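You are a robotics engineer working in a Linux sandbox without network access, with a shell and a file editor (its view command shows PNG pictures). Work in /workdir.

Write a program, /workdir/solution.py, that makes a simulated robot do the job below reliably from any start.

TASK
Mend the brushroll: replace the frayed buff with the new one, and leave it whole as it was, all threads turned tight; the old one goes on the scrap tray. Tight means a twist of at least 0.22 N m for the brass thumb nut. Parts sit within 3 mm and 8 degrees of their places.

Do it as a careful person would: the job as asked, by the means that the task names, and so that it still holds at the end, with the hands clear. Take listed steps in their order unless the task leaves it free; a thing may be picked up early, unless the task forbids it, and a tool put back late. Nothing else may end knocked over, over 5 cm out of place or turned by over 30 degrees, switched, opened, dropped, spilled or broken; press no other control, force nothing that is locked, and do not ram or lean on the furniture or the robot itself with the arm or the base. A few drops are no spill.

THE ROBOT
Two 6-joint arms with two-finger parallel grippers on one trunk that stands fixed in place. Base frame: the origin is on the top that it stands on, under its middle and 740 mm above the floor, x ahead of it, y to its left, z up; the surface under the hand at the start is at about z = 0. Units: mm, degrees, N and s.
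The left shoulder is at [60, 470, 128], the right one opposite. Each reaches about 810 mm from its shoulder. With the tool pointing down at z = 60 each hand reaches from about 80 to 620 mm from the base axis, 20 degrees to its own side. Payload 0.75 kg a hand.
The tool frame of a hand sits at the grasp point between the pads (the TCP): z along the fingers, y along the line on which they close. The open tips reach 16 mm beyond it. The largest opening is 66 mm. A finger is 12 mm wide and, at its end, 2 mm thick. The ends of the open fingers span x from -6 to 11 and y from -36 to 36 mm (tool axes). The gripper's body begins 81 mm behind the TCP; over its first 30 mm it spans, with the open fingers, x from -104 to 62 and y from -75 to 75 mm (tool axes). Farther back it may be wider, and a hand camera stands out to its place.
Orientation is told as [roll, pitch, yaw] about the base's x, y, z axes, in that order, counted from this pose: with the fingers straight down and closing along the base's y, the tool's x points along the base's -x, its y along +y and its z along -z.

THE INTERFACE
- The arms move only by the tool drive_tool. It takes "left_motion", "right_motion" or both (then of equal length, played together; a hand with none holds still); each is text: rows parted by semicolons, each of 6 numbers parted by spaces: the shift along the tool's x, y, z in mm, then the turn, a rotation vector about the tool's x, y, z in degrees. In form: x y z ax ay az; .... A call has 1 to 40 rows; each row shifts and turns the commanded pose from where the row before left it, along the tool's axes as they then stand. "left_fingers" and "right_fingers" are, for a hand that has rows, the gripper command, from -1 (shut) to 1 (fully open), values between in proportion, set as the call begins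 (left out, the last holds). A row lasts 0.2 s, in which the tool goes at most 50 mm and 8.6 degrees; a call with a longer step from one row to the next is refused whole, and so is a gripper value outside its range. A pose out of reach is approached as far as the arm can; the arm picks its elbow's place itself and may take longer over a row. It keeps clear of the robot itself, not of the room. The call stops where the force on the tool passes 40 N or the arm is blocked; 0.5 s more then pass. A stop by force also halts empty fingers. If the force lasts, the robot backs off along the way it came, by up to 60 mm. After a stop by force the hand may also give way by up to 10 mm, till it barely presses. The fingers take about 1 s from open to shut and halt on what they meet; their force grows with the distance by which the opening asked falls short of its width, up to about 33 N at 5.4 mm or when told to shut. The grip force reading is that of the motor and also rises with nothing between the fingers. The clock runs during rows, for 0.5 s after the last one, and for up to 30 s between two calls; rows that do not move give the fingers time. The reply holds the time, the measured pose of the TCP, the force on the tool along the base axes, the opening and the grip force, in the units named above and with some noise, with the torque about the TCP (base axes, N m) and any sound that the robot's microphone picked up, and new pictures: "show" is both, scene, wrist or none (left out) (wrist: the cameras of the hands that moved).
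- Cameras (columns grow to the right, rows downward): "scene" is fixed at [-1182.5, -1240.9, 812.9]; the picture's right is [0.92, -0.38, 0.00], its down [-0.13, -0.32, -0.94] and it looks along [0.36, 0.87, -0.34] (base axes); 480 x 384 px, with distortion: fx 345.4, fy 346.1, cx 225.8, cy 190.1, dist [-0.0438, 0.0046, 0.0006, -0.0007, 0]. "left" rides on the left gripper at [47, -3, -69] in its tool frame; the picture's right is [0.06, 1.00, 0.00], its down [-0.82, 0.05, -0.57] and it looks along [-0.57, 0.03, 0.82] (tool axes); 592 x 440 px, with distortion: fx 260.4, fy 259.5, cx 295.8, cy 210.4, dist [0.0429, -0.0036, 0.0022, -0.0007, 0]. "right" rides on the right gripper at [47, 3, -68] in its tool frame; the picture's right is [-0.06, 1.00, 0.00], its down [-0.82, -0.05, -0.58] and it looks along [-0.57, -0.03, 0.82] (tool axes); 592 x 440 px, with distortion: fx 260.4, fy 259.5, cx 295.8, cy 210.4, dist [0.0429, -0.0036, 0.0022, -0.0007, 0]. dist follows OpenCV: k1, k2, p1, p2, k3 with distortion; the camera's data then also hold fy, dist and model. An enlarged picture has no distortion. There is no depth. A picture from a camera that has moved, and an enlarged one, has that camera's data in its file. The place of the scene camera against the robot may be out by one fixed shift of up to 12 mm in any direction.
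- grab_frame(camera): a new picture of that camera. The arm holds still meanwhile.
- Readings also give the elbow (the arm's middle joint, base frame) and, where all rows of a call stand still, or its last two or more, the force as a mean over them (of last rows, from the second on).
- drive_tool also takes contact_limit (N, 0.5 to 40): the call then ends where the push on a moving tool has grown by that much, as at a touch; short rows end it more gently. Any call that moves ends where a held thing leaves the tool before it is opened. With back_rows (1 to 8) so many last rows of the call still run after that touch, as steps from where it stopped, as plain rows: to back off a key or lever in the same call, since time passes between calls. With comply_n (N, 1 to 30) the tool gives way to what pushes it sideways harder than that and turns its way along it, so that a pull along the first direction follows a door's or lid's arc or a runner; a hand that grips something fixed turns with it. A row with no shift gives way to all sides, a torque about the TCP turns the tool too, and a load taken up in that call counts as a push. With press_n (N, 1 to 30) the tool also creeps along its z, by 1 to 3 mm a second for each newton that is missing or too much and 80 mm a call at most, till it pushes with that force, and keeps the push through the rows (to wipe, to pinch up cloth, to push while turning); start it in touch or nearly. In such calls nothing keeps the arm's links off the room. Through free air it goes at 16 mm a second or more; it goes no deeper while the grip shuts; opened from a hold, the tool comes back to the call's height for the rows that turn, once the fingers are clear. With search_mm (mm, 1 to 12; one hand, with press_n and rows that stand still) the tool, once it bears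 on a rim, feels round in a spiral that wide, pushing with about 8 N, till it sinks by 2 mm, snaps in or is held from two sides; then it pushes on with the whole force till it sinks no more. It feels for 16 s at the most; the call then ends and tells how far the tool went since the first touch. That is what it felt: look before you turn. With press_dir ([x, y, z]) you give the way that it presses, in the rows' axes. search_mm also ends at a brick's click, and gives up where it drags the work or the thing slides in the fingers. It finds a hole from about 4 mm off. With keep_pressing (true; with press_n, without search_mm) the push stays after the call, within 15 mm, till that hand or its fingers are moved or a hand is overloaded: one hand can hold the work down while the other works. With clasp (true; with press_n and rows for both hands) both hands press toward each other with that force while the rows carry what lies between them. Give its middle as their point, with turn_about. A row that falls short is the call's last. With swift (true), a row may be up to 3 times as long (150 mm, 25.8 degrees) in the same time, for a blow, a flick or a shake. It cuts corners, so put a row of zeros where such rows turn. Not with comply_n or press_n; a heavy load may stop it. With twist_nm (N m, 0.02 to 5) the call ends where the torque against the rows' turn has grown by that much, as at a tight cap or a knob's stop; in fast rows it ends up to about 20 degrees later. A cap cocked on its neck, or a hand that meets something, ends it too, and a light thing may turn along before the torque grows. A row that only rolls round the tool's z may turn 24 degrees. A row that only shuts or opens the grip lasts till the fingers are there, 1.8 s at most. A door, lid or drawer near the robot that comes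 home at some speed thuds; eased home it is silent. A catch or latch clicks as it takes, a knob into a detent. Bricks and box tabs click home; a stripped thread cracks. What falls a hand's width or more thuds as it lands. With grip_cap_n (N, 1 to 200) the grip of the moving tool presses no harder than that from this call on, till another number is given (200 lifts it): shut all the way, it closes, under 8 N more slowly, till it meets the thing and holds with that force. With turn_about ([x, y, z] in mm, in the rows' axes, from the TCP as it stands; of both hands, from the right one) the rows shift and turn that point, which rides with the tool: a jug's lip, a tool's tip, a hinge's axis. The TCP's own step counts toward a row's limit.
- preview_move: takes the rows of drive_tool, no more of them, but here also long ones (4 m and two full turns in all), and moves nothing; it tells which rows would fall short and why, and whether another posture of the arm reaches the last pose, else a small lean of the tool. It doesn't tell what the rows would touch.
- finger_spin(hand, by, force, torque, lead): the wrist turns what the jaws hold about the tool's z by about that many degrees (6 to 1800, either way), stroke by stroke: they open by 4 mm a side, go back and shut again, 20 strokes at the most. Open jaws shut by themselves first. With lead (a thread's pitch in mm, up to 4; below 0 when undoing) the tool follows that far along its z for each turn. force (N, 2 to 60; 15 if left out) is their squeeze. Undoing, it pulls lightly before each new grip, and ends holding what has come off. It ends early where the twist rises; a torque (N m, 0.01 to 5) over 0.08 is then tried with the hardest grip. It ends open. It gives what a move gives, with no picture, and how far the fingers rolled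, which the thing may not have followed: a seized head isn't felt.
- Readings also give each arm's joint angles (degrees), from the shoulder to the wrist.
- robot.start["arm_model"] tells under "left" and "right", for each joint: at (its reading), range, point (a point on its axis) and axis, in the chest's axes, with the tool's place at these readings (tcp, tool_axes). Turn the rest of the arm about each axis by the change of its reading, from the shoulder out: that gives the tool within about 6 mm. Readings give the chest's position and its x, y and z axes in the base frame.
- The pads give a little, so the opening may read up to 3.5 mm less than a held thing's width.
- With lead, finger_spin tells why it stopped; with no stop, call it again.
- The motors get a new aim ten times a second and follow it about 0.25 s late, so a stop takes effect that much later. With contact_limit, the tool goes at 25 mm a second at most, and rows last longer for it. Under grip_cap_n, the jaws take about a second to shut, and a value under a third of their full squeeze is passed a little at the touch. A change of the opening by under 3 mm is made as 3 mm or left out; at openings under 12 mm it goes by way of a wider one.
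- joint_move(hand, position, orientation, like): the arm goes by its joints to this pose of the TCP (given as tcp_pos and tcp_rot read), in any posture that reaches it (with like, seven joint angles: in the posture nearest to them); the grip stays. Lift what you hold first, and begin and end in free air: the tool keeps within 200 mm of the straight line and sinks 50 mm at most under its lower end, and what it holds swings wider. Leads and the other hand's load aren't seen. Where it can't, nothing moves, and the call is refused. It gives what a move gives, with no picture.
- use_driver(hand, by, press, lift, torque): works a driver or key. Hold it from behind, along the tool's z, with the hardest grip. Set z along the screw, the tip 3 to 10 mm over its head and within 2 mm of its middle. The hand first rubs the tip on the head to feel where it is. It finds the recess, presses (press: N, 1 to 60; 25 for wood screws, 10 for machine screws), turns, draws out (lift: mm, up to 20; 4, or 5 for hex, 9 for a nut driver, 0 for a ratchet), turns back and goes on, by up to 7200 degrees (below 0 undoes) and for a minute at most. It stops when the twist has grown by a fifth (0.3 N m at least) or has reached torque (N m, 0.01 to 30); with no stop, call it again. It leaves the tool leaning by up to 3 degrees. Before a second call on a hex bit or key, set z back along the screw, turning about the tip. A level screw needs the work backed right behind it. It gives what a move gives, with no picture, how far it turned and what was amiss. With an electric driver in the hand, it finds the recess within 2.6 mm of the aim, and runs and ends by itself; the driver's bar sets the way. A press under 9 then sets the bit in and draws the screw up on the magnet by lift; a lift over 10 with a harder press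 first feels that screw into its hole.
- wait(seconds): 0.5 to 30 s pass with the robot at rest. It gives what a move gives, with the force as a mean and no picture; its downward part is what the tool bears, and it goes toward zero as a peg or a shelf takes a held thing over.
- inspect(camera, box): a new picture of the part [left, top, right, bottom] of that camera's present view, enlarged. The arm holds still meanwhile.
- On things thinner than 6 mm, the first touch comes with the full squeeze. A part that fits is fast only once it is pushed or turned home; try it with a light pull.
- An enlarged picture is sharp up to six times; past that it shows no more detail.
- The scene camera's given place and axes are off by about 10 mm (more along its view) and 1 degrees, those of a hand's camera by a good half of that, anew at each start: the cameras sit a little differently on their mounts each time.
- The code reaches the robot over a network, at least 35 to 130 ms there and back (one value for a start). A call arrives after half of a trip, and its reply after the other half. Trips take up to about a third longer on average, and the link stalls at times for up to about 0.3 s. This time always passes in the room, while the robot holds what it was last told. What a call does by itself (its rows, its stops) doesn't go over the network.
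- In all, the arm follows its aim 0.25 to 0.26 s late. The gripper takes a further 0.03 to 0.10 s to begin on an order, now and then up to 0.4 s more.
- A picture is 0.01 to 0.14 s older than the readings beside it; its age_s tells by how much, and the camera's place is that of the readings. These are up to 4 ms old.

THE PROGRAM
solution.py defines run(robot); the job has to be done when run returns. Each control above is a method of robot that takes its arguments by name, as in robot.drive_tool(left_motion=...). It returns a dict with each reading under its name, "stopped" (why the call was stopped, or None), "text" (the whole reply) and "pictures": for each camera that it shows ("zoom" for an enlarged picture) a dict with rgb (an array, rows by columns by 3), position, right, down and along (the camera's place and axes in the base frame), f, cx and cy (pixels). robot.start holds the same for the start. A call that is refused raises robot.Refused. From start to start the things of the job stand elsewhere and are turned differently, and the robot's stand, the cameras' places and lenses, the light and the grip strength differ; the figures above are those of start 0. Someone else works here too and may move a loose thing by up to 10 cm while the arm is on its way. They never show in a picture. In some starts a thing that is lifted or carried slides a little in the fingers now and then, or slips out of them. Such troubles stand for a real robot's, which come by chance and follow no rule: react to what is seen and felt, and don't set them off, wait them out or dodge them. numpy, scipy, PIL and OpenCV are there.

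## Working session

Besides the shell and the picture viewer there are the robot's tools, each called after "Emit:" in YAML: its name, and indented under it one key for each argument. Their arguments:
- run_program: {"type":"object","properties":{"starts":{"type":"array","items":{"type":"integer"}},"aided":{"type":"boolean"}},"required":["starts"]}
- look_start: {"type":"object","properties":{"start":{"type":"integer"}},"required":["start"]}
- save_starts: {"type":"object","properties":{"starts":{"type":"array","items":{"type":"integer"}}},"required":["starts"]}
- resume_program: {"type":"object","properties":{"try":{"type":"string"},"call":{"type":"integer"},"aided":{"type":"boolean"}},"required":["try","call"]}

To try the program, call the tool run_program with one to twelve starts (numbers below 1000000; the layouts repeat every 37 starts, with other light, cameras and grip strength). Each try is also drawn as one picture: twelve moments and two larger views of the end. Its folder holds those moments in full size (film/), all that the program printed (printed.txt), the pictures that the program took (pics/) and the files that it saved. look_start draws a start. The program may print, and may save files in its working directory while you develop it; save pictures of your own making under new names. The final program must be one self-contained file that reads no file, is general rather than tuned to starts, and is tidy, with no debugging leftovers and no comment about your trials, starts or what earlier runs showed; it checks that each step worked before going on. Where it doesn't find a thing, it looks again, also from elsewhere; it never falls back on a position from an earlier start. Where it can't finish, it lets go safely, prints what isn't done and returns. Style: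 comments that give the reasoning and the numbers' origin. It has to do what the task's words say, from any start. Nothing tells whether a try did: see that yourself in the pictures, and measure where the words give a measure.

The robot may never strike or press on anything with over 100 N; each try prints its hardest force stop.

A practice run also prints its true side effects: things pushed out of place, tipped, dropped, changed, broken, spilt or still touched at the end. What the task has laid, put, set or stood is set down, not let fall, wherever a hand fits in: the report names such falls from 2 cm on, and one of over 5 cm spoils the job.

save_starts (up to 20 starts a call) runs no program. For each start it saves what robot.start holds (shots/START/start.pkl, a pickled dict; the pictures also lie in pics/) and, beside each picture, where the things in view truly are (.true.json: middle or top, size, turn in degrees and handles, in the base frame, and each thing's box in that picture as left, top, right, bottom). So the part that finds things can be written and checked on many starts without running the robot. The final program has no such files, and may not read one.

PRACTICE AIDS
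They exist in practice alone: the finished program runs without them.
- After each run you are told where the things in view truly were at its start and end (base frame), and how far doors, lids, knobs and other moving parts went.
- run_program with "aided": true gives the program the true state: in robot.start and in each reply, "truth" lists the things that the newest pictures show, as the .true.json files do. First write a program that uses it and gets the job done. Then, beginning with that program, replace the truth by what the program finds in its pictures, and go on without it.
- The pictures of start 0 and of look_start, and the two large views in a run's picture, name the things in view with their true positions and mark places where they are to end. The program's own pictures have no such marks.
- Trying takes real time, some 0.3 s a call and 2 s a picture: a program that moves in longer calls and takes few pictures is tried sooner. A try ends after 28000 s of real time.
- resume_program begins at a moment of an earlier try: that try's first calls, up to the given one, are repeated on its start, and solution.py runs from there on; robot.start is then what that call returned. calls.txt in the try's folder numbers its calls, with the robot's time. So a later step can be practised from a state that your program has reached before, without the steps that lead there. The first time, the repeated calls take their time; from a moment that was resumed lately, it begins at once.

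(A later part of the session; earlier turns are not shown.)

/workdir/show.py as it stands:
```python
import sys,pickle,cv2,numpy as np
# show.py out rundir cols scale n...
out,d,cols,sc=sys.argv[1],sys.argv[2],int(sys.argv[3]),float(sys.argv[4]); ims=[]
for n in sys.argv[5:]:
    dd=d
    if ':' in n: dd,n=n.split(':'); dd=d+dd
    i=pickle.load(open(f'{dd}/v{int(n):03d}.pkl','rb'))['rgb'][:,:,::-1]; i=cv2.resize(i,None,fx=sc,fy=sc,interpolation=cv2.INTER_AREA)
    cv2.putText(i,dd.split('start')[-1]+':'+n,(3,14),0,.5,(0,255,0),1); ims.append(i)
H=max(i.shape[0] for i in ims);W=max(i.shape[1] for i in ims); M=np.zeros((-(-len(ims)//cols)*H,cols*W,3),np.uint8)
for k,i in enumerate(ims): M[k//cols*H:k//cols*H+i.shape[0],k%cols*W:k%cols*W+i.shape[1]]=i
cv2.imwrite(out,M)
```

Emit:
run_program:
  starts: [12,14,29,75,77,78,79,80,81,82,84,87]
  aided: true

```text
start 12: the program ran to its end; ended at 1464 s after 772 calls; force stops 0; side effects: none; picture: runs/039_start12/film.png
truly, at the start (base frame, mm): brushroll stand middle [220.0, 49.0, 65.0], turned -108.0 degrees; black bristle ring middle [220.0, 49.0, 40.0], turned -108.0 degrees; black bristle ring middle [220.0, 49.0, 58.0], turned -108.0 degrees; buff middle [152.0, 276.0, 27.0], turned 176.0 degrees; tan bristle ring middle [220.0, 49.0, 94.0], turned -108.0 degrees; clamping flange middle [220.0, 49.0, 109.0], turned -108.0 degrees; brass thumb nut middle [220.0, 49.0, 124.0], turned -108.0 degrees; frayed buff middle [220.0, 49.0, 76.0], turned -108.0 degrees; scrap tray middle [222.0, -227.0, 12.0], turned 130.0 degrees; brushroll leaflet middle [516.0, 67.0, 133.0], turned -84.0 degrees; moose cut-out middle [215.0, 335.0, 41.0], turned -89.0 degrees; fir cut-out middle [299.0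, 389.0, 59.0], turned -89.0 degrees; forest cut-out middle [384.0, 360.0, 58.0], turned -89.0 degrees; gift box leaflet middle [561.0, -384.0, 133.0], turned 91.0 degrees; green gift box right front ear middle [692.0, -153.0, 2.0], turned to -0.0 degrees (shut 90.0, open 0.0)
truly, at the end (base frame, mm): brushroll stand middle [220.0, 49.0, 65.0], turned -108.0 degrees; black bristle ring middle [220.0, 49.0, 40.0], turned -108.0 degrees; black bristle ring middle [220.0, 49.0, 58.0], turned -108.0 degrees; buff middle [220.0, 49.0, 76.0], turned -108.0 degrees; tan bristle ring middle [219.0, 50.0, 94.0], turned 162.0 degrees; clamping flange middle [220.0, 50.0, 109.0], turned -108.0 degrees; brass thumb nut middle [220.0, 49.0, 124.0], turned -104.0 degrees; frayed buff middle [222.0, -224.0, 13.0], turned -175.0 degrees; scrap tray middle [220.0, -225.0, 12.0], turned 130.0 degrees; fir cut-out middle [299.0, 389.0, 59.0], turned -89.0 degrees; moose cut-out middle [215.0, 335.0, 41.0], turned -89.0 degrees; forest cut-out middle [384.0, 360.0, 58.0], turned -89.0 degrees; slotted scene base middle [267.0, 558.0, 15.0], turned -89.0 degrees; shortbread middle [366.0, -541.0, 10.0], turned -4.0 degrees; gift box leaflet middle [561.0, -384.0, 133.0], turned 91.0 degrees; forest scene leaflet middle [551.0, 561.0, 133.0], turned -89.0 degrees
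truly, parts that move: green gift box right front ear turns from 90 (shut) to 0 (open) degrees: -0 at the start, -0 to -0 on the way, -0 at the end
the tan ring has been moved.
The brushroll has its new buff, the nut is tight, and the frayed buff is on the scrap tray.

start 14: the program ran to its end; ended at 1462 s after 710 calls; force stops 0; side effects: none; picture: runs/039_start14/film.png
truly, at the start (base frame, mm): brushroll stand middle [199.0, -19.0, 65.0], turned -115.0 degrees; black bristle ring middle [199.0, -19.0, 40.0], turned -115.0 degrees; black bristle ring middle [199.0, -19.0, 58.0], turned -115.0 degrees; buff middle [330.0, 357.0, 43.0], turned 93.0 degrees; tan bristle ring middle [199.0, -19.0, 94.0], turned -115.0 degrees; clamping flange middle [199.0, -19.0, 109.0], turned -115.0 degrees; frayed buff middle [199.0, -19.0, 76.0], turned -115.0 degrees; scrap tray middle [345.0, -274.0, 12.0], turned 43.0 degrees; brushroll leaflet middle [526.0, 30.0, 133.0], turned -88.0 degrees; forest cut-out middle [396.0, 340.0, 58.0], turned -92.0 degrees; moose cut-out middle [232.0, 321.0, 41.0], turned -92.0 degrees; fir cut-out middle [312.0, 371.0, 59.0], turned -92.0 degrees; gift box leaflet middle [547.0, -412.0, 133.0], turned 88.0 degrees
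truly, at the end (base frame, mm): brushroll stand middle [199.0, -19.0, 65.0], turned -115.0 degrees; black bristle ring middle [199.0, -19.0, 40.0], turned -115.0 degrees; black bristle ring middle [199.0, -19.0, 58.0], turned -115.0 degrees; buff middle [199.0, -19.0, 76.0], turned -115.0 degrees; tan bristle ring middle [199.0, -19.0, 94.0], turned -115.0 degrees; clamping flange middle [199.0, -19.0, 109.0], turned -114.0 degrees; brass thumb nut middle [199.0, -19.0, 124.0], turned -114.0 degrees; frayed buff middle [346.0, -275.0, 13.0], turned -93.0 degrees; scrap tray middle [344.0, -274.0, 12.0], turned 43.0 degrees; moose cut-out middle [232.0, 321.0, 41.0], turned -92.0 degrees; forest cut-out middle [396.0, 340.0, 58.0], turned -92.0 degrees; slotted scene base middle [294.0, 542.0, 15.0], turned -92.0 degrees; shortbread middle [345.0, -561.0, 10.0], turned -7.0 degrees; gift box leaflet middle [547.0, -412.0, 133.0], turned 88.0 degrees; forest scene leaflet middle [578.0, 532.0, 133.0], turned -92.0 degrees
truly, parts that move: green gift box right front ear turns from 90 (shut) to 0 (open) degrees: -0 at the start, -0 to -0 on the way, -0 at the end
The brushroll has its new buff, the nut is tight, and the frayed buff is on the scrap tray.

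start 29: the program ran to its end; ended at 1827 s after 755 calls; force stops 0; side effects: gift leaflet was pushed out of place; gift box was pushed out of place; picture: runs/039_start29/film.png
truly, at the start (base frame, mm): brushroll stand middle [270.0, -20.0, 65.0], turned -157.0 degrees; black bristle ring middle [270.0, -20.0, 40.0], turned -157.0 degrees; black bristle ring middle [270.0, -20.0, 58.0], turned -157.0 degrees; buff middle [343.0, 752.0, 27.0], turned -11.0 degrees; tan bristle ring middle [270.0, -20.0, 94.0], turned -157.0 degrees; clamping flange middle [270.0, -20.0, 109.0], turned -157.0 degrees; brass thumb nut middle [270.0, -20.0, 124.0], turned -157.0 degrees; frayed buff middle [270.0, -20.0, 76.0], turned -157.0 degrees; scrap tray middle [229.0, -213.0, 12.0], turned -107.0 degrees; gift box leaflet middle [530.0, -314.0, 133.0], turned 88.0 degrees; brushroll leaflet middle [527.0, 181.0, 133.0], turned -90.0 degrees; shortbread middle [329.0, -463.0, 10.0], turned -7.0 degrees; green gift box right side middle [667.0, -192.0, 2.0], turned to 0.0 degrees (shut 90.0, open 0.0); green gift box right front ear middle [670.0, -89.0, 2.0], turned to -0.0 degrees (shut 90.0, open 0.0); moose cut-out middle [213.0, 419.0, 41.0], turned -92.0 degrees
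truly, at the end (base frame, mm): brushroll stand middle [270.0, -20.0, 65.0], turned -157.0 degrees; black bristle ring middle [270.0, -20.0, 40.0], turned -157.0 degrees; black bristle ring middle [270.0, -20.0, 58.0], turned -157.0 degrees; buff middle [345.0, 752.0, 27.0], turned -6.0 degrees; tan bristle ring middle [270.0, -20.0, 94.0], turned -157.0 degrees; clamping flange middle [270.0, -20.0, 109.0], turned -157.0 degrees; brass thumb nut middle [270.0, -20.0, 124.0], turned -157.0 degrees; frayed buff middle [270.0, -20.0, 76.0], turned -157.0 degrees; scrap tray middle [229.0, -213.0, 12.0], turned -107.0 degrees; moose cut-out middle [213.0, 419.0, 41.0], turned -92.0 degrees; forest cut-out middle [384.0, 436.0, 58.0], turned -92.0 degrees; shortbread middle [329.0, -463.0, 10.0], turned -7.0 degrees; slotted scene base middle [275.0, 639.0, 15.0], turned -92.0 degrees; brushroll leaflet middle [527.0, 181.0, 133.0], turned -90.0 degrees; gift box leaflet middle [589.0, -301.0, 133.0], turned 80.0 degrees; forest scene leaflet middle [559.0, 631.0, 133.0], turned -92.0 degrees
truly, parts that move: green gift box right side turns from 90 (shut) to 0 (open) degrees: 0 at the start, 0 to 0 on the way, 0 at the end; green gift box right front ear turns from 90 (shut) to 0 (open) degrees: -0 at the start, -0 to -0 on the way, -0 at the end
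the fingers met something beside the new buff.
the fingers met something beside the new buff.
the fingers met something beside the new buff.
the fingers met something beside the new buff.
the fingers met something beside the new buff.
the fingers met something beside the new buff.
the fingers met something beside the new buff.
the fingers met something beside the new buff.
the fingers met something beside the new buff.
the fingers met something beside the new buff.
the fingers met something beside the new buff.
the fingers met something beside the new buff.
Stopped: the new buff could not be put ready. Not done: new buff ready, thumb nut aside, flange aside, tan ring aside, frayed buff on the scrap tray, new buff on the spindle, tan ring on the spindle, flange on the spindle, thumb nut on the spindle.

start 75: the program ran to its end; ended at 725 s after 461 calls; force stops 0; side effects: none; picture: runs/039_start75/film.png
truly, at the start (base frame, mm): brushroll stand middle [234.0, -7.0, 65.0], turned -106.0 degrees; black bristle ring middle [234.0, -7.0, 40.0], turned -106.0 degrees; black bristle ring middle [234.0, -7.0, 58.0], turned -106.0 degrees; buff middle [295.0, 172.0, 9.0], turned -69.0 degrees; tan bristle ring middle [234.0, -7.0, 94.0], turned -106.0 degrees; clamping flange middle [234.0, -7.0, 109.0], turned -106.0 degrees; brass thumb nut middle [234.0, -7.0, 124.0], turned -106.0 degrees; frayed buff middle [234.0, -7.0, 76.0], turned -106.0 degrees; scrap tray middle [278.0, -200.0, 12.0], turned -36.0 degrees; brushroll leaflet middle [553.0, 175.0, 133.0], turned -93.0 degrees; gift box leaflet middle [556.0, -318.0, 133.0], turned 89.0 degrees; shortbread middle [356.0, -470.0, 10.0], turned -6.0 degrees; moose cut-out middle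 [229.0, 410.0, 41.0], turned -91.0 degrees; forest cut-out middle [400.0, 430.0, 58.0], turned -91.0 degrees
truly, at the end (base frame, mm): brushroll stand middle [234.0, -7.0, 65.0], turned -106.0 degrees; black bristle ring middle [234.0, -7.0, 40.0], turned -107.0 degrees; black bristle ring middle [234.0, -7.0, 58.0], turned -107.0 degrees; buff middle [234.0, -7.0, 76.0], turned -107.0 degrees; tan bristle ring middle [233.0, -7.0, 94.0], turned -107.0 degrees; clamping flange middle [234.0, -7.0, 109.0], turned -107.0 degrees; brass thumb nut middle [234.0, -7.0, 124.0], turned -113.0 degrees; frayed buff middle [280.0, -200.0, 13.0], turned -125.0 degrees; scrap tray middle [277.0, -199.0, 12.0], turned -36.0 degrees; moose cut-out middle [229.0, 410.0, 41.0], turned -91.0 degrees; forest cut-out middle [400.0, 430.0, 58.0], turned -91.0 degrees; shortbread middle [356.0, -470.0, 10.0], turned -6.0 degrees; slotted scene base middle [288.0, 632.0, 15.0], turned -91.0 degrees; gift box leaflet middle [556.0, -318.0, 133.0], turned 89.0 degrees; brushroll leaflet middle [553.0, 175.0, 133.0], turned -93.0 degrees
The brushroll has its new buff, the nut is tight, and the frayed buff is on the scrap tray.

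start 77: the program ran to its end; ended at 1040 s after 619 calls; force stops 0; side effects: none; picture: runs/039_start77/film.png
truly, at the start (base frame, mm): brushroll stand middle [171.0, -43.0, 65.0], turned -70.0 degrees; black bristle ring middle [171.0, -43.0, 40.0], turned -70.0 degrees; black bristle ring middle [171.0, -43.0, 58.0], turned -70.0 degrees; buff middle [218.0, 105.0, 9.0], turned -52.0 degrees; tan bristle ring middle [171.0, -43.0, 94.0], turned -70.0 degrees; clamping flange middle [171.0, -43.0, 109.0], turned -70.0 degrees; brass thumb nut middle [171.0, -43.0, 124.0], turned -70.0 degrees; frayed buff middle [171.0, -43.0, 76.0], turned -70.0 degrees; scrap tray middle [207.0, -242.0, 12.0], turned 60.0 degrees; fir cut-out middle [319.0, 457.0, 59.0], turned -93.0 degrees; moose cut-out middle [231.0, 408.0, 41.0], turned -93.0 degrees; forest cut-out middle [402.0, 423.0, 58.0], turned -93.0 degrees; gift box leaflet middle [535.0, -330.0, 133.0], turned 87.0 degrees; shortbread middle [332.0, -475.0, 10.0], turned -8.0 degrees; slotted scene base middle [297.0, 628.0, 15.0], turned -93.0 degrees; flameless candle middle [425.0, 592.0, 23.0], turned -93.0 degrees
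truly, at the end (base frame, mm): brushroll stand middle [177.0, -48.0, 65.0], turned -76.0 degrees; black bristle ring middle [177.0, -48.0, 40.0], turned -76.0 degrees; black bristle ring middle [177.0, -49.0, 58.0], turned -76.0 degrees; buff middle [176.0, -49.0, 76.0], turned -76.0 degrees; tan bristle ring middle [177.0, -48.0, 94.0], turned -76.0 degrees; clamping flange middle [176.0, -48.0, 109.0], turned -76.0 degrees; brass thumb nut middle [177.0, -48.0, 124.0], turned -84.0 degrees; frayed buff middle [207.0, -242.0, 13.0], turned -88.0 degrees; scrap tray middle [207.0, -242.0, 12.0], turned 60.0 degrees; moose cut-out middle [231.0, 408.0, 41.0], turned -93.0 degrees; fir cut-out middle [319.0, 457.0, 59.0], turned -93.0 degrees; shortbread middle [332.0, -475.0, 10.0], turned -8.0 degrees; forest cut-out middle [402.0, 423.0, 58.0], turned -93.0 degrees; gift box leaflet middle [535.0, -330.0, 133.0], turned 87.0 degrees; slotted scene base middle [297.0, 628.0, 15.0], turned -93.0 degrees
the hand felt its load go.
the thumb nut is not between the fingers.
The brushroll has its new buff, the nut is tight, and the frayed buff is on the scrap tray.

start 78: the program ran to its end; ended at 1216 s after 673 calls; force stops 0; side effects: none; picture: runs/039_start78/film.png
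truly, at the start (base frame, mm): brushroll stand middle [193.0, -90.0, 65.0], turned -89.0 degrees; black bristle ring middle [193.0, -90.0, 40.0], turned -89.0 degrees; buff middle [159.0, 35.0, 9.0], turned -81.0 degrees; tan bristle ring middle [193.0, -90.0, 94.0], turned -89.0 degrees; frayed buff middle [193.0, -90.0, 76.0], turned -89.0 degrees; scrap tray middle [367.0, -98.0, 12.0], turned -93.0 degrees; shortbread middle [371.0, -468.0, 10.0], turned -2.0 degrees; gift box leaflet middle [558.0, -302.0, 133.0], turned 93.0 degrees; brushroll leaflet middle [543.0, 200.0, 133.0], turned -83.0 degrees
truly, at the end (base frame, mm): brushroll stand middle [193.0, -91.0, 65.0], turned -90.0 degrees; black bristle ring middle [192.0, -91.0, 40.0], turned -90.0 degrees; black bristle ring middle [192.0, -91.0, 58.0], turned -90.0 degrees; buff middle [193.0, -91.0, 76.0], turned -89.0 degrees; tan bristle ring middle [193.0, -91.0, 94.0], turned -89.0 degrees; clamping flange middle [192.0, -91.0, 109.0], turned -179.0 degrees; brass thumb nut middle [193.0, -91.0, 124.0], turned -88.0 degrees; frayed buff middle [369.0, -93.0, 13.0], turned -68.0 degrees; scrap tray middle [367.0, -98.0, 12.0], turned -93.0 degrees; fir cut-out middle [259.0, 457.0, 59.0], turned -87.0 degrees; forest cut-out middle [346.0, 432.0, 58.0], turned -87.0 degrees; shortbread middle [371.0, -468.0, 10.0], turned -2.0 degrees; slotted scene base middle [220.0, 625.0, 15.0], turned -87.0 degrees; flameless candle middle [351.0, 603.0, 23.0], turned -87.0 degrees; gift box leaflet middle [577.0, -310.0, 133.0], turned 94.0 degrees; brushroll leaflet middle [543.0, 200.0, 133.0], turned -83.0 degrees
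truly, parts that move: green gift box right front ear turns from 90 (shut) to 0 (open) degrees: -0 at the start, -0 to -0 on the way, 0 at the end
the hand felt its load go.
the new buff sits badly in the hand.
the flange is not between the fingers.
the thumb nut does not go on the stud.
the thumb nut does not go on the stud.
The brushroll has its new buff, the nut is tight, and the frayed buff is on the scrap tray.

start 79: the program ran to its end; ended at 780 s after 479 calls; force stops 0; side effects: none; picture: runs/039_start79/film.png
truly, at the start (base frame, mm): brushroll stand middle [155.0, 127.0, 65.0], turned -108.0 degrees; buff middle [248.0, 161.0, 9.0], turned -61.0 degrees; tan bristle ring middle [155.0, 127.0, 94.0], turned -108.0 degrees; scrap tray middle [230.0, -74.0, 12.0], turned 136.0 degrees; fir cut-out middle [290.0, 471.0, 59.0], turned -86.0 degrees; moose cut-out middle [209.0, 412.0, 41.0], turned -86.0 degrees; forest cut-out middle [377.0, 447.0, 58.0], turned -86.0 degrees; shortbread middle [414.0, -453.0, 10.0], turned -1.0 degrees; slotted scene base middle [248.0, 638.0, 15.0], turned -86.0 degrees; brushroll leaflet middle [541.0, 206.0, 133.0], turned -91.0 degrees; flameless candle middle [380.0, 617.0, 23.0], turned -86.0 degrees; gift box leaflet middle [599.0, -284.0, 133.0], turned 94.0 degrees
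truly, at the end (base frame, mm): brushroll stand middle [153.0, 127.0, 65.0], turned -110.0 degrees; black bristle ring middle [152.0, 127.0, 40.0], turned -110.0 degrees; black bristle ring middle [152.0, 127.0, 58.0], turned -110.0 degrees; buff middle [153.0, 127.0, 76.0], turned -111.0 degrees; tan bristle ring middle [153.0, 127.0, 94.0], turned -111.0 degrees; clamping flange middle [153.0, 128.0, 109.0], turned -110.0 degrees; brass thumb nut middle [153.0, 127.0, 124.0], turned -121.0 degrees; frayed buff middle [231.0, -73.0, 13.0], turned -106.0 degrees; scrap tray middle [230.0, -74.0, 12.0], turned 136.0 degrees; fir cut-out middle [290.0, 471.0, 59.0], turned -86.0 degrees; forest cut-out middle [377.0, 447.0, 58.0], turned -86.0 degrees; shortbread middle [414.0, -453.0, 10.0], turned -1.0 degrees; slotted scene base middle [248.0, 638.0, 15.0], turned -86.0 degrees; flameless candle middle [380.0, 617.0, 23.0], turned -86.0 degrees; brushroll leaflet middle [541.0, 206.0, 133.0], turned -91.0 degrees; gift box leaflet middle [599.0, -284.0, 133.0], turned 94.0 degrees
truly, parts that move: green gift box right front ear turns from 90 (shut) to 0 (open) degrees: -0 at the start, -0 to -0 on the way, -0 at the end
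the new buff is not between the fingers.
the new buff sits badly in the hand.
The brushroll has its new buff, the nut is tight, and the frayed buff is on the scrap tray.

start 80: the program ran to its end; ended at 3046 s after 1718 calls; force stops 0; side effects: none; picture: runs/039_start80/film.png
truly, at the start (base frame, mm): brushroll stand middle [296.0, 63.0, 65.0], turned -71.0 degrees; black bristle ring middle [296.0, 63.0, 40.0], turned -71.0 degrees; black bristle ring middle [296.0, 63.0, 58.0], turned -71.0 degrees; buff middle [382.0, 187.0, 9.0], turned -89.0 degrees; tan bristle ring middle [296.0, 63.0, 94.0], turned -71.0 degrees; clamping flange middle [296.0, 63.0, 109.0], turned -71.0 degrees; brass thumb nut middle [296.0, 63.0, 124.0], turned -71.0 degrees; frayed buff middle [296.0, 63.0, 76.0], turned -71.0 degrees; scrap tray middle [220.0, -286.0, 12.0], turned -144.0 degrees; brushroll leaflet middle [532.0, 173.0, 133.0], turned -86.0 degrees; gift box leaflet middle [591.0, -288.0, 133.0], turned 94.0 degrees; moose cut-out middle [203.0, 410.0, 41.0], turned -86.0 degrees; forest cut-out middle [371.0, 444.0, 58.0], turned -86.0 degrees; fir cut-out middle [284.0, 468.0, 59.0], turned -86.0 degrees; shortbread middle [406.0, -456.0, 10.0], turned -1.0 degrees
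truly, at the end (base frame, mm): brushroll stand middle [296.0, 63.0, 65.0], turned -71.0 degrees; black bristle ring middle [296.0, 63.0, 40.0], turned -71.0 degrees; black bristle ring middle [296.0, 63.0, 58.0], turned -71.0 degrees; buff middle [296.0, 63.0, 76.0], turned 19.0 degrees; tan bristle ring middle [296.0, 64.0, 94.0], turned -71.0 degrees; clamping flange middle [275.0, 225.0, 6.0], turned -26.0 degrees; brass thumb nut middle [153.0, 145.0, 10.0], turned -72.0 degrees; frayed buff middle [220.0, -285.0, 13.0], turned -117.0 degrees; scrap tray middle [218.0, -283.0, 12.0], turned -144.0 degrees; moose cut-out middle [203.0, 410.0, 41.0], turned -86.0 degrees; fir cut-out middle [284.0, 468.0, 59.0], turned -86.0 degrees; forest cut-out middle [371.0, 444.0, 58.0], turned -86.0 degrees; shortbread middle [406.0, -456.0, 10.0], turned -1.0 degrees; slotted scene base middle [242.0, 635.0, 15.0], turned -86.0 degrees; brushroll leaflet middle [532.0, 173.0, 133.0], turned -86.0 degrees; gift box leaflet middle [591.0, -288.0, 133.0], turned 94.0 degrees
the spindle is not where it was.
the hand felt its load go.
the hand felt its load go.
the spindle is not where it was.
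the spindle is not where it was.
the spindle is not where it was.
the spindle is not where it was.
the spindle is not where it was.
the spindle is not where it was.
the spindle is not where it was.
the spindle is not where it was.
the flange has been moved.
the spindle is not where it was.
the spindle is not where it was.
the spindle is not where it was.
the spindle is not where it was.
the spindle is not where it was.
the spindle is not where it was.
the spindle is not where it was.
the spindle is not where it was.
the spindle is not where it was.
Stopped: the flange could not be put on the spindle. Not done: flange on the spindle, thumb nut on the spindle.

start 81: the program ran to its end; ended at 755 s after 468 calls; force stops 0; side effects: none; picture: runs/039_start81/film.png
truly, at the start (base frame, mm): brushroll stand middle [298.0, -69.0, 65.0], turned -46.0 degrees; black bristle ring middle [298.0, -69.0, 40.0], turned -46.0 degrees; black bristle ring middle [298.0, -69.0, 58.0], turned -46.0 degrees; buff middle [360.0, 33.0, 9.0], turned -75.0 degrees; tan bristle ring middle [298.0, -69.0, 94.0], turned -46.0 degrees; clamping flange middle [298.0, -69.0, 109.0], turned -46.0 degrees; brass thumb nut middle [298.0, -69.0, 124.0], turned -46.0 degrees; frayed buff middle [298.0, -69.0, 76.0], turned -46.0 degrees; scrap tray middle [76.0, -182.0, 12.0], turned 148.0 degrees; brushroll leaflet middle [539.0, 49.0, 133.0], turned -97.0 degrees; gift box leaflet middle [534.0, -435.0, 133.0], turned 85.0 degrees; moose cut-out middle [265.0, 316.0, 41.0], turned -95.0 degrees; shortbread middle [324.0, -571.0, 10.0], turned -10.0 degrees; forest cut-out middle [436.0, 322.0, 58.0], turned -95.0 degrees; fir cut-out middle [355.0, 360.0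, 59.0], turned -95.0 degrees
truly, at the end (base frame, mm): brushroll stand middle [298.0, -69.0, 65.0], turned -46.0 degrees; black bristle ring middle [298.0, -69.0, 40.0], turned -47.0 degrees; black bristle ring middle [298.0, -69.0, 58.0], turned -47.0 degrees; buff middle [298.0, -69.0, 76.0], turned 132.0 degrees; tan bristle ring middle [297.0, -69.0, 94.0], turned -47.0 degrees; clamping flange middle [298.0, -69.0, 109.0], turned -46.0 degrees; brass thumb nut middle [298.0, -69.0, 124.0], turned -47.0 degrees; frayed buff middle [77.0, -180.0, 13.0], turned -21.0 degrees; scrap tray middle [76.0, -182.0, 12.0], turned 148.0 degrees; moose cut-out middle [265.0, 316.0, 41.0], turned -95.0 degrees; fir cut-out middle [355.0, 360.0, 59.0], turned -95.0 degrees; forest cut-out middle [436.0, 322.0, 58.0], turned -95.0 degrees; slotted scene base middle [341.0, 532.0, 15.0], turned -95.0 degrees; shortbread middle [324.0, -571.0, 10.0], turned -10.0 degrees; gift box leaflet middle [534.0, -435.0, 133.0], turned 85.0 degrees
The brushroll has its new buff, the nut is tight, and the frayed buff is on the scrap tray.

start 82: the program ran to its end; ended at 769 s after 498 calls; force stops 0; side effects: none; picture: runs/039_start82/film.png
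truly, at the start (base frame, mm): brushroll stand middle [261.0, 62.0, 65.0], turned -11.0 degrees; black bristle ring middle [261.0, 62.0, 40.0], turned -11.0 degrees; black bristle ring middle [261.0, 62.0, 58.0], turned -11.0 degrees; buff middle [170.0, 107.0, 9.0], turned -38.0 degrees; tan bristle ring middle [261.0, 62.0, 94.0], turned -11.0 degrees; clamping flange middle [261.0, 62.0, 109.0], turned -11.0 degrees; brass thumb nut middle [261.0, 62.0, 124.0], turned -11.0 degrees; frayed buff middle [261.0, 62.0, 76.0], turned -11.0 degrees; scrap tray middle [242.0, -286.0, 12.0], turned -176.0 degrees; brushroll leaflet middle [522.0, 124.0, 133.0], turned -88.0 degrees; gift box leaflet middle [543.0, -330.0, 133.0], turned 88.0 degrees; moose cut-out middle [230.0, 405.0, 41.0], turned -92.0 degrees; forest cut-out middle [401.0, 421.0, 58.0], turned -92.0 degrees; fir cut-out middle [317.0, 454.0, 59.0], turned -92.0 degrees; shortbread middle [341.0, -477.0, 10.0], turned -7.0 degrees; green gift box right front ear middle [684.0, -105.0, 2.0], turned to -0.0 degrees (shut 90.0, open 0.0)
truly, at the end (base frame, mm): brushroll stand middle [260.0, 62.0, 65.0], turned -11.0 degrees; black bristle ring middle [260.0, 62.0, 40.0], turned -11.0 degrees; black bristle ring middle [260.0, 62.0, 58.0], turned -11.0 degrees; buff middle [261.0, 61.0, 76.0], turned 79.0 degrees; tan bristle ring middle [261.0, 62.0, 94.0], turned -12.0 degrees; clamping flange middle [261.0, 61.0, 109.0], turned -11.0 degrees; brass thumb nut middle [260.0, 62.0, 124.0], turned -7.0 degrees; frayed buff middle [245.0, -285.0, 13.0], turned 8.0 degrees; scrap tray middle [242.0, -286.0, 12.0], turned -176.0 degrees; moose cut-out middle [230.0, 405.0, 41.0], turned -92.0 degrees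; fir cut-out middle [317.0, 454.0, 59.0], turned -92.0 degrees; forest cut-out middle [401.0, 421.0, 58.0], turned -92.0 degrees; shortbread middle [341.0, -477.0, 10.0], turned -7.0 degrees; slotted scene base middle [293.0, 625.0, 15.0], turned -92.0 degrees; gift box leaflet middle [543.0, -330.0, 133.0], turned 88.0 degrees; flameless candle middle [422.0, 590.0, 23.0], turned -92.0 degrees
truly, parts that move: green gift box right front ear turns from 90 (shut) to 0 (open) degrees: -0 at the start, -0 to -0 on the way, -0 at the end
the hand felt its load go.
the thumb nut does not go on the stud.
The brushroll has its new buff, the nut is tight, and the frayed buff is on the scrap tray.

start 84: the program ran to its end; ended at 813 s after 467 calls; force stops 0; side effects: none; picture: runs/039_start84/film.png
truly, at the start (base frame, mm): brushroll stand middle [213.0, 170.0, 65.0], turned -162.0 degrees; black bristle ring middle [213.0, 170.0, 40.0], turned -162.0 degrees; black bristle ring middle [213.0, 170.0, 58.0], turned -162.0 degrees; buff middle [350.0, 143.0, 9.0], turned -110.0 degrees; tan bristle ring middle [213.0, 170.0, 94.0], turned -162.0 degrees; clamping flange middle [213.0, 170.0, 109.0], turned -162.0 degrees; brass thumb nut middle [213.0, 170.0, 124.0], turned -162.0 degrees; frayed buff middle [213.0, 170.0, 76.0], turned -162.0 degrees; scrap tray middle [202.0, -94.0, 12.0], turned 54.0 degrees; shortbread middle [294.0, -476.0, 10.0], turned -11.0 degrees; moose cut-out middle [250.0, 412.0, 41.0], turned -96.0 degrees; gift box leaflet middle [506.0, -344.0, 133.0], turned 84.0 degrees; fir cut-out middle [340.0, 455.0, 59.0], turned -96.0 degrees; forest cut-out middle [421.0, 415.0, 58.0], turned -96.0 degrees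; brushroll leaflet middle [523.0, 107.0, 133.0], turned -97.0 degrees
truly, at the end (base frame, mm): brushroll stand middle [213.0, 170.0, 65.0], turned -162.0 degrees; black bristle ring middle [213.0, 170.0, 40.0], turned -162.0 degrees; black bristle ring middle [213.0, 170.0, 58.0], turned -162.0 degrees; buff middle [213.0, 170.0, 76.0], turned -72.0 degrees; tan bristle ring middle [213.0, 170.0, 94.0], turned -162.0 degrees; clamping flange middle [213.0, 170.0, 109.0], turned -162.0 degrees; brass thumb nut middle [213.0, 170.0, 124.0], turned -154.0 degrees; frayed buff middle [201.0, -92.0, 13.0], turned 141.0 degrees; scrap tray middle [201.0, -94.0, 12.0], turned 54.0 degrees; moose cut-out middle [250.0, 412.0, 41.0], turned -96.0 degrees; shortbread middle [294.0, -476.0, 10.0], turned -11.0 degrees; forest cut-out middle [421.0, 415.0, 58.0], turned -96.0 degrees; gift box leaflet middle [506.0, -344.0, 133.0], turned 84.0 degrees; slotted scene base middle [330.0, 627.0, 15.0], turned -96.0 degrees; brushroll leaflet middle [523.0, 107.0, 133.0], turned -97.0 degrees
The brushroll has its new buff, the nut is tight, and the frayed buff is on the scrap tray.

start 87: the program ran to its end; ended at 2939 s after 1094 calls; force stops 0; side effects: none; picture: runs/039_start87/film.png
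truly, at the start (base frame, mm): brushroll stand middle [184.0, -39.0, 65.0], turned -87.0 degrees; black bristle ring middle [184.0, -39.0, 40.0], turned -87.0 degrees; black bristle ring middle [184.0, -39.0, 58.0], turned -87.0 degrees; buff middle [192.0, 118.0, 9.0], turned -41.0 degrees; tan bristle ring middle [184.0, -39.0, 94.0], turned -87.0 degrees; clamping flange middle [184.0, -39.0, 109.0], turned -87.0 degrees; brass thumb nut middle [184.0, -39.0, 124.0], turned -87.0 degrees; frayed buff middle [184.0, -39.0, 76.0], turned -87.0 degrees; scrap tray middle [356.0, 113.0, 12.0], turned 0.0 degrees; brushroll leaflet middle [563.0, 123.0, 133.0], turned -89.0 degrees; gift box leaflet middle [568.0, -322.0, 133.0], turned 91.0 degrees; forest cut-out middle [392.0, 421.0, 58.0], turned -89.0 degrees; moose cut-out middle [222.0, 397.0, 41.0], turned -89.0 degrees; fir cut-out middle [306.0, 450.0, 59.0], turned -89.0 degrees; shortbread middle [374.0, -479.0, 10.0], turned -4.0 degrees
truly, at the end (base frame, mm): brushroll stand middle [184.0, -39.0, 65.0], turned -87.0 degrees; black bristle ring middle [184.0, -39.0, 40.0], turned -87.0 degrees; black bristle ring middle [184.0, -39.0, 58.0], turned -87.0 degrees; buff middle [192.0, 118.0, 9.0], turned -41.0 degrees; tan bristle ring middle [184.0, -39.0, 94.0], turned -87.0 degrees; clamping flange middle [184.0, -39.0, 109.0], turned -87.0 degrees; brass thumb nut middle [254.0, -256.0, 17.0], turned -69.0 degrees; frayed buff middle [184.0, -39.0, 76.0], turned -87.0 degrees; scrap tray middle [356.0, 113.0, 12.0], turned 0.0 degrees; moose cut-out middle [222.0, 397.0, 41.0], turned -89.0 degrees; fir cut-out middle [306.0, 450.0, 59.0], turned -89.0 degrees; forest cut-out middle [392.0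, 421.0, 58.0], turned -89.0 degrees; shortbread middle [374.0, -479.0, 10.0], turned -4.0 degrees; slotted scene base middle [275.0, 620.0, 15.0], turned -89.0 degrees; flameless candle middle [405.0, 591.0, 23.0], turned -89.0 degrees; gift box leaflet middle [571.0, -323.0, 133.0], turned 91.0 degrees
the hand felt its load go.
Stopped: the thumb nut is nowhere to be seen. Not done: thumb nut aside, flange aside, tan ring aside, frayed buff on the scrap tray, new buff on the spindle, tan ring on the spindle, flange on the spindle, thumb nut on the spindle.
```

```bash
cd /workdir; grep -h "SEE tip" runs/039_start80/log.txt | cut -c1-120 | head -12; for d in runs/039_* runs/033_*; do grep -h "SEE tip" $d/log.txt | sed 's/.*share \([0-9.]*\) score \([0-9.]*\).*/\1,\2/' | head -6 | tr '\n' ' '; echo; done
```

```text
  SEE tip v037 spindle's tip [302.4 64.0 130.0] n [0. 0. 1.] share 0.64 score 0.63 y0 side 20.3
  SEE tip v056 spindle's tip [302.4 63.9 130.0] n [0. 0. 1.] share 1.00 score 0.97 y0 side 20.5
  SEE tip v059 spindle's tip [302.2 64.2 130.0] n [-0.  0.  1.] share 0.78 score 0.78 y0 side 19.5
  SEE tip v062 spindle's tip [302.4 63.9 130.0] n [-0.  0.  1.] share 0.64 score 0.62 y0 side 19.5
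  SEE tip v081 spindle's tip [302.5 64.3 130.0] n [0. 0. 1.] share 0.60 score 0.58 y0 side 20.0
  SEE tip v100 spindle's tip [302.6 64.2 130.0] n [0. 0. 1.] share 0.67 score 0.65 y0 side 19.5
  SEE tip v119 spindle's tip [302.2 64.1 130.0] n [0. 0. 1.] share 0.65 score 0.65 y0 side 20.3
  SEE tip v138 spindle's tip [302.0 64.2 130.0] n [0. 0. 1.] share 0.86 score 0.88 y0 side 20.3
  SEE tip v143 spindle's tip [302.0 64.4 130.0] n [ 0. -0.  1.] share 0.51 score 0.48 y0 side 19.8
  SEE tip v162 spindle's tip [302.3 63.7 130.0] n [0. 0. 1.] share 0.65 score 0.62 y0 side 20.5
  SEE tip v181 spindle's tip [302.2 63.7 130.0] n [0. 0. 1.] share 0.62 score 0.60 y0 side 20.3
  SEE tip v200 spindle's tip [302.2 63.8 130.0] n [0. 0. 1.] share 0.79 score 0.79 y0 side 20.5
1.00,0.97 1.00,0.97 1.00,0.97 1.00,0.97 
1.00,0.85 1.00,0.97 1.00,0.97 1.00,0.96 

1.00,0.91 1.00,0.97 1.00,0.97 1.00,0.96 
1.00,0.98 1.00,0.96 1.00,0.96 1.00,0.75 0.78,0.63 
1.00,0.97 1.00,0.97 1.00,0.97 1.00,0.97 1.00,0.97 1.00,0.96 
1.00,0.98 1.00,0.98 1.00,0.97 1.00,0.98 1.00,0.97 
0.64,0.63 1.00,0.97 0.78,0.78 0.64,0.62 0.60,0.58 0.67,0.65 
1.00,0.97 1.00,0.97 1.00,0.97 1.00,0.97 
1.00,0.97 1.00,0.97 1.00,0.98 1.00,0.97 1.00,0.97 
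1.00,0.97 1.00,0.97 1.00,0.97 1.00,0.97 

1.00,0.96 1.00,0.97 1.00,0.97 1.00,0.96 
1.00,0.97 1.00,0.97 1.00,0.97 1.00,0.97 
1.00,0.97 1.00,0.97 1.00,0.96 1.00,0.96 0.94,0.89 
1.00,0.97 1.00,0.97 1.00,0.97 1.00,0.98 1.00,0.96 
1.00,0.97 1.00,0.96 1.00,0.96 1.00,0.90 1.00,0.95 
1.00,0.97 1.00,0.97 1.00,0.97 1.00,0.97 1.00,0.95 
1.00,0.79 0.68,0.45 1.00,0.91 1.00,0.79 1.00,0.86 1.00,0.70 
1.00,0.98 1.00,0.97 1.00,0.97 1.00,0.96 1.00,0.97 
1.00,0.98 1.00,0.98 1.00,0.97 1.00,0.96 1.00,0.87 
1.00,0.98 1.00,0.97 1.00,0.98 1.00,0.97 
1.00,0.97 1.00,0.97 1.00,0.97 1.00,0.96 1.00,0.96 
```

```bash
cd /workdir && ./lg 039_start87 "glide\|TEXT\|stroke\|SEE sight.*\[1[0-9][0-9]\.. -[0-9.]* 1" | sed -n 10,60p
```

```text
 SEE sight v017 new buff [185.1 120.8 18.7] n [ 0. -0.01 1. ] share 0.97 score 0.96 y0 side -41.5
 SEE sight v018 new buff [185.1 120.8 18.6] n [-0. -0.01 1. ] share 0.98 score 0.97 y0 side -41.2
 settled 1 [-0.11 -0.46 -0.12]
gripped thumb nut c52 t=117 r [176.8 -37.2 133.8] [-0.2 0.3 74.8] F [0.4 -0.2 -0.5] Tz 0.04 w 32.3 22.0 
 TRUE brass thumb nut [184.0, -39.0, 125.0] 59.0 0
 TRUE brass thumb nut [184.0, -39.0, 126.0] -3.0 0
 TRUE brass thumb nut [184.0, -39.0, 127.0] -64.0 0
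 TRUE brass thumb nut [184.0, -39.0, 127.0] -63.0 0
 TRUE brass thumb nut [184.0, -39.0, 127.0] -64.0 0
 TRUE brass thumb nut [184.0, -39.0, 128.0] -124.0 0
 TRUE brass thumb nut [184.0, -39.0, 129.0] 176.0 0
 TRUE brass thumb nut [184.0, -39.0, 130.0] 115.0 0
 TRUE brass thumb nut [184.0, -39.0, 130.0] 116.0 0
 TRUE brass thumb nut [184.0, -39.0, 131.0] 55.0 0
 TRUE brass thumb nut [184.0, -39.0, 132.0] -5.0 0
 TRUE brass thumb nut [183.0, -39.0, 132.0] -5.0 0
 TRUE brass thumb nut [184.0, -39.0, 132.0] -5.0 0
 TRUE brass thumb nut [184.0, -39.0, 132.0] -65.0 1
 TRUE brass thumb nut [184.0, -39.0, 132.0] -64.0 0
 settled 0 [ 0.94 -0.45 -0.04]
 TRUE brass thumb nut [184.0, -39.0, 132.0] -65.0 0
gripped thumb nut c100 t=217 r [176.1 -37.8 140.1] [0.1 0.2 74.7] F [1.1 1.5 3.3] Tz -0.03 w 32.7 22.6 
 TRUE brass thumb nut [184.0, -38.0, 137.0] -65.0 0
 TRUE brass thumb nut [183.0, -38.0, 139.0] -65.0 0
 TRUE brass thumb nut [183.0, -38.0, 144.0] -65.0 0
 TRUE brass thumb nut [145.0, -270.0, 10.0] 6.0 180
STOPPED c104 t=223 r [158.3 -198.3 145.8] [-0.1 -0.4 69.8] F [0.1 0.5 2.5] Tz -0.05 w 11.8 0.0 stopped in row 11 (right hand): the held thing left the
MISHAP the hand felt its load go
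unloaded c105 t=224 r [158.2 -198.2 145.7] [-0.1 -0.4 69.8] F [-0.1 -0.6 -0.5] Tz 0.0 w 0.0 9.7 
outlines blobs [274. 20. 21.45] [ -82. -126. 21.45] [ 50. -90. 21.45] [ 64. 246. 21.45] [ 94. 168. 21.45] [134. -30. 21.45] [148. 302. 21.45] [182. -2
 SEE sight v026 thumb nut [266.8 5.2 15.6] n [-0. 0. 1.] share 0.06 score 0.09 y0 side 3.5
 SEE sight v027 thumb nut [292.5 20.6 22.2] n [0. 0. 1.] share 0.14 score 0.10 y1 side 1.8
 SEE aslant v028 thumb nut [241.7 -8.0 7.0] n [-0.81 -0.58 0.08] share 0.06 score 0.00 y0 side 0.0
STOPPED c136 t=300 r [31.2 -85.1 188.5] [0.0 0.9 123.2] F [-0.4 4.6 0.8] Tz 0.06 w 66.1 0.1 
 SEE sight v034 thumb nut [38.2 -72.0 35.3] n [-0. -0.02 1. ] share 0.12 score 0.10 y0 side 5.8
 SEE sight v035 thumb nut [36.6 -73.9 30.0] n [ 0.11 -0. 0.99] share 0.15 score 0.10 y0 side -2.5
 SEE aslant v036 thumb nut [37.1 -125.3 -6.9] n [ 0.9 0.01 -0.44] share -0.01 score 0.00 y0 side 0.0
 SEE sight v042 thumb nut [64.1 220.4 19.0] n [-0.01 -0.02 1. ] share 0.19 score 0.10 y0 side 0.5
 SEE sight v043 thumb nut [63.1 271.1 19.5] n [0.01 0.01 1. ] share 0.10 score 0.10 y0 side 2.0
 SEE aslant v044 thumb nut [50.9 208.2 -3.0] n [-0.93 -0.01 0.37] share 0.01 score 0.00 y0 side 0.0
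 SEE sight v050 thumb nut [96.6 144.2 21.9] n [-0.04 -0.04 1. ] share 0.15 score 0.10 y1 side 1.0
 SEE sight v051 thumb nut [97.7 149.2 30.9] n [-0.01 0. 1. ] share 0.13 score 0.11 y1 side 1.8
 SEE aslant v052 thumb nut [63.5 208.3 -13.8] n [ 0.84 0.19 -0.51] share 0.12 score 0.00 y0 side 0.0
 SEE sight v058 thumb nut [123.5 -30.5 26.5] n [ 0.01 -0.01 1. ] share 0.08 score 0.23 y0 side 8.3
 SEE sight v059 thumb nut [122.4 -45.8 22.3] n [ 0. -0. 1.] share 0.08 score 0.24 y0 side -20.0
 SEE aslant v060 thumb nut [126.9 -49.3 19.3] n [ 0.91 0.24 -0.35] share 0.09 score 0.00 y0 side 0.0
calib 0.14541457768292765 943 [ 0.63 -0.4 0.26 -2.39 2.01 -4.34 7.47 -2. -8.01 -0.08 0.24 0.28] [-0.15 -0.53 -0.12 1.13 1.63 2.41 -3.98 -6.35 0.74 0.1
stand [176. -36. 0.] tray [352. 114. 0.]
outlines [ 138. -266. 19.] [184. -54. 19.] blobs [ 138. -266. 21.45] [148. 298. 21.45] [356. 364. 21.45] [-50. 324. 21.45] [130. -18. 21.45] [ -6. 216
 SEE aslant v085 thumb nut [138.9 -268.2 1.6] n [ 0.01 -0. -1. ] share 0.72 score 0.00 y0 side 0.0
turn up 1835.3337199436853 [ 140.54 -261.99 21.43] [ 0. 40. 74.17] 40 -100.0
```

```bash
cd /workdir && ./lg 039_start87 "TEXT\|stroke\|SEE sight.*\[1[0-9][0-9]\.. -[0-9.]* 1[0-9][0-9]" | grep -A62 "^turn up" | cut -c1-130 | head -80; python show.py m1.png runs/039_start80 4 0.5 37 56 62 143
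```

```text
turn up 1835.3337199436853 [ 140.54 -261.99 21.43] [ 0. 40. 74.17] 40 -100.0
 settled 3 [-0.06 -0.38 -0.15]
 glide c267 t=664 r [144.3 -247.9 39.2] [0.3 39.9 74.0] F [0.2 0.9 0.5] Tz -0.04 w 66.1 0.0 
 glide c268 t=666 r [143.0 -251.4 34.9] [0.3 39.9 74.1] F [0.8 1.8 1.0] Tz -0.02 w 66.1 0.0 
 glide c269 t=666 r [141.7 -254.8 30.4] [0.4 39.7 74.1] F [-0.6 1.6 0.5] Tz -0.04 w 66.1 0.2 
 glide c270 t=668 r [141.1 -257.8 27.2] [0.1 39.8 73.8] F [0.2 0.8 0.8] Tz 0.0 w 66.1 0.0 
 glide c271 t=669 r [140.7 -260.5 21.4] [-0.1 39.9 73.9] F [0.2 0.5 1.0] Tz -0.08 w 66.1 0.0 
 TRUE brass thumb nut [144.0, -269.0, 10.0] 6.0 180
gripped thumb nut c272 t=670 r [140.3 -261.4 20.2] [0.0 40.1 73.9] F [-0.3 0.6 2.3] Tz 0.01 w 33.1 22.6 
 TRUE brass thumb nut [144.0, -268.0, 16.0] 5.0 180
 glide c273 t=672 r [140.2 -260.3 27.2] [0.0 40.1 73.8] F [0.3 -0.1 -3.6] Tz 0.0 w 33.1 22.8 
 TRUE brass thumb nut [144.0, -268.0, 26.0] 6.0 180
 glide c274 t=672 r [140.1 -260.3 36.8] [0.2 39.8 74.0] F [-0.1 -0.5 -3.7] Tz -0.05 w 33.1 22.1 
 TRUE brass thumb nut [143.0, -269.0, 34.0] 6.0 180
 glide c275 t=674 r [139.8 -260.7 44.7] [0.3 39.8 74.2] F [-0.5 0.9 -3.0] Tz -0.04 w 33.1 22.2 
 TRUE brass thumb nut [144.0, -269.0, 42.0] 6.0 180
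 glide c276 t=674 r [139.9 -261.1 52.8] [0.4 39.7 74.4] F [-0.6 -0.8 -2.3] Tz -0.06 w 33.1 21.7 
 TRUE brass thumb nut [144.0, -269.0, 50.0] 6.0 180
 glide c277 t=676 r [139.5 -261.3 60.7] [0.4 39.8 74.5] F [0.2 -0.2 -2.9] Tz 0.01 w 33.1 22.1 
 TRUE brass thumb nut [254.0, -257.0, 50.0] -67.0 100
 TRUE brass thumb nut [254.0, -258.0, 45.0] -68.0 100
 glide c279 t=683 r [240.1 -261.0 55.1] [2.2 -40.3 16.8] F [0.6 -0.1 0.5] Tz -0.03 w 33.1 21.9 
 TRUE brass thumb nut [254.0, -258.0, 38.0] -68.0 100
 glide c280 t=684 r [240.3 -261.8 47.8] [0.9 -40.2 17.8] F [0.7 -0.7 -0.3] Tz 0.04 w 33.1 22.2 
 TRUE brass thumb nut [255.0, -255.0, 33.0] -67.0 100
 glide c281 t=686 r [240.9 -258.9 42.8] [1.3 -40.3 18.0] F [0.0 1.0 1.1] Tz -0.01 w 33.1 21.7 
 TRUE brass thumb nut [254.0, -255.0, 26.0] -67.0 100
 glide c282 t=687 r [240.5 -258.4 35.9] [1.2 -40.0 18.7] F [-0.3 -0.3 -0.4] Tz -0.02 w 33.1 21.5 
 TRUE brass thumb nut [256.0, -255.0, 21.0] -67.0 100
 glide c283 t=688 r [242.3 -258.8 30.9] [0.4 -39.9 19.3] F [-0.7 1.0 0.3] Tz 0.0 w 33.1 22.6 
 TRUE brass thumb nut [257.0, -256.0, 18.0] -67.0 100
 glide c284 t=689 r [243.7 -259.7 26.3] [-0.2 -39.8 19.4] F [-3.3 -3.9 8.9] Tz 0.02 w 32.3 20.3 
turned c284 t=689 r [243.7 -259.7 26.3] [-0.2 -39.8 19.4] F [-3.3 -3.9 8.9] Tz 0.02 w 32.3 20.3 
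 TRUE brass thumb nut [254.0, -256.0, 17.0] -69.0 90
 glide c286 t=691 r [243.2 -259.0 40.4] [0.2 -40.3 18.9] F [0.9 -0.1 -2.8] Tz 0.04 w 60.4 0.0 
 glide c287 t=692 r [242.8 -258.9 51.4] [0.5 -40.1 18.5] F [-0.3 -0.5 -2.1] Tz -0.03 w 60.4 0.1 
 SEE sight v091 thumb nut [253.4 -261.3 17.6] n [-0.05 0.17 0.98] share 0.34 score 0.27 y0 side 16.8
 SEE sight v092 thumb nut [251.0 -253.9 25.5] n [ 0.04 -0.09 0.99] share 0.39 score 0.28 y1 side 19.6
 SEE aslant v093 thumb nut [256.1 -251.3 17.6] n [ 0.93 0.36 -0.02] share 0.48 score 0.00 y0 side 0.0
outlines [ 252. -262. 19.] blobs [358. 178. 21.45] [ 304. -588. 21.45] [ 136. -150. 21.45] [266. 18. 21.45] [ 224. -148. 21.45] [2
 SEE sight v102 thumb nut [253.2 -262.0 20.9] n [-0. 0.15 0.99] share 0.33 score 0.27 y0 side 17.4
 SEE sight v103 thumb nut [250.8 -254.3 26.7] n [ 0.07 -0.05 1. ] share 0.29 score 0.28 y1 side 19.0
 SEE aslant v104 thumb nut [256.3 -251.2 17.5] n [ 0.93 0.36 -0.02] share 0.48 score 0.00 y0 side 0.0
 SEE sight v110 thumb nut [322.2 -585.5 17.1] n [ 0.2 -0. 0.98] share 0.23 score 0.19 y0 side -25.1
 SEE sight v111 thumb nut [302.4 -576.9 16.0] n [0.18 0.02 0.98] share 0.25 score 0.20 y0 side -31.1
 SEE aslant v112 thumb nut [284.7 -553.6 35.0] n [-0.04 0.92 0.4 ] share 0.05 score 0.00 y0 side 0.0
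 SEE sight v118 thumb nut [129.6 -126.0 22.0] n [0. 0. 1.] share 0.00 score 0.15 y0 side 9.5
 SEE sight v119 thumb nut [146.8 -136.2 26.0] n [ 0.01 -0. 1. ] share 0.08 score 0.14 y0 side 4.0
 SEE aslant v120 thumb nut [163.5 -111.6 37.7] n [0.37 0.86 0.35] share 0.08 score 0.00 y0 side 0.0
 SEE sight v125 thumb nut [246.0 16.6 20.5] n [-0. -0. 1.] share 0.08 score 0.13 y0 side -15.5
 SEE sight v126 thumb nut [245.7 16.5 19.3] n [0.02 0.01 1. ] share 0.06 score 0.13 y0 side -2.7
 SEE aslant v127 thumb nut [235.5 -11.9 46.3] n [-0.74 -0.67 -0.03] share 0.09 score 0.00 y0 side 0.0
 SEE sight v133 thumb nut [203.2 -142.0 51.0] n [-0.01 0.01 1. ] share 0.15 score 0.10 y0 side 10.8
 SEE sight v134 thumb nut [240.2 -145.5 14.6] n [ 0.03 -0.01 1. ] share 0.12 score 0.09 y0 side 2.5
 SEE aslant v135 thumb nut [193.7 -111.5 35.3] n [-0.14 0.89 0.44] share 0.05 score 0.00 y0 side 0.0
 SEE sight v141 thumb nut [264.4 -20.8 23.7] n [ 0.01 -0. 1. ] share 0.12 score 0.12 y0 side 3.3
 SEE sight v142 thumb nut [294.1 -18.6 19.8] n [-0.02 -0.02 1. ] share 0.08 score 0.11 y1 side -1.8
 SEE aslant v143 thumb nut [244.9 -23.3 38.4] n [-0.92 -0.34 0.18] share 0.07 score 0.00 y0 side 0.0
 SEE sight v149 thumb nut [257.3 -562.6 15.5] n [0.15 0.01 0.99] share 0.24 score 0.21 y0 side 11.1
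 SEE sight v150 thumb nut [269.1 -559.8 12.4] n [0.01 0.38 0.93] share 0.24 score 0.25 y0 side -31.9
 SEE aslant v151 thumb nut [251.4 -565.5 5.6] n [ 0.04 -0.9 -0.43] share -0.02 score 0.00 y0 side 0.0
calib 0.14279700125363284 905 [ 0.62 -0.45 0.44 -2.41 1.86 -4.33 7.55 -2.02 -8.58 -0.08 0.24 0.28] [-0.24 -0.68 -0.09 1.21 1.68 2.
stand [176. -36. 0.] tray [352. 116. 0.]
```

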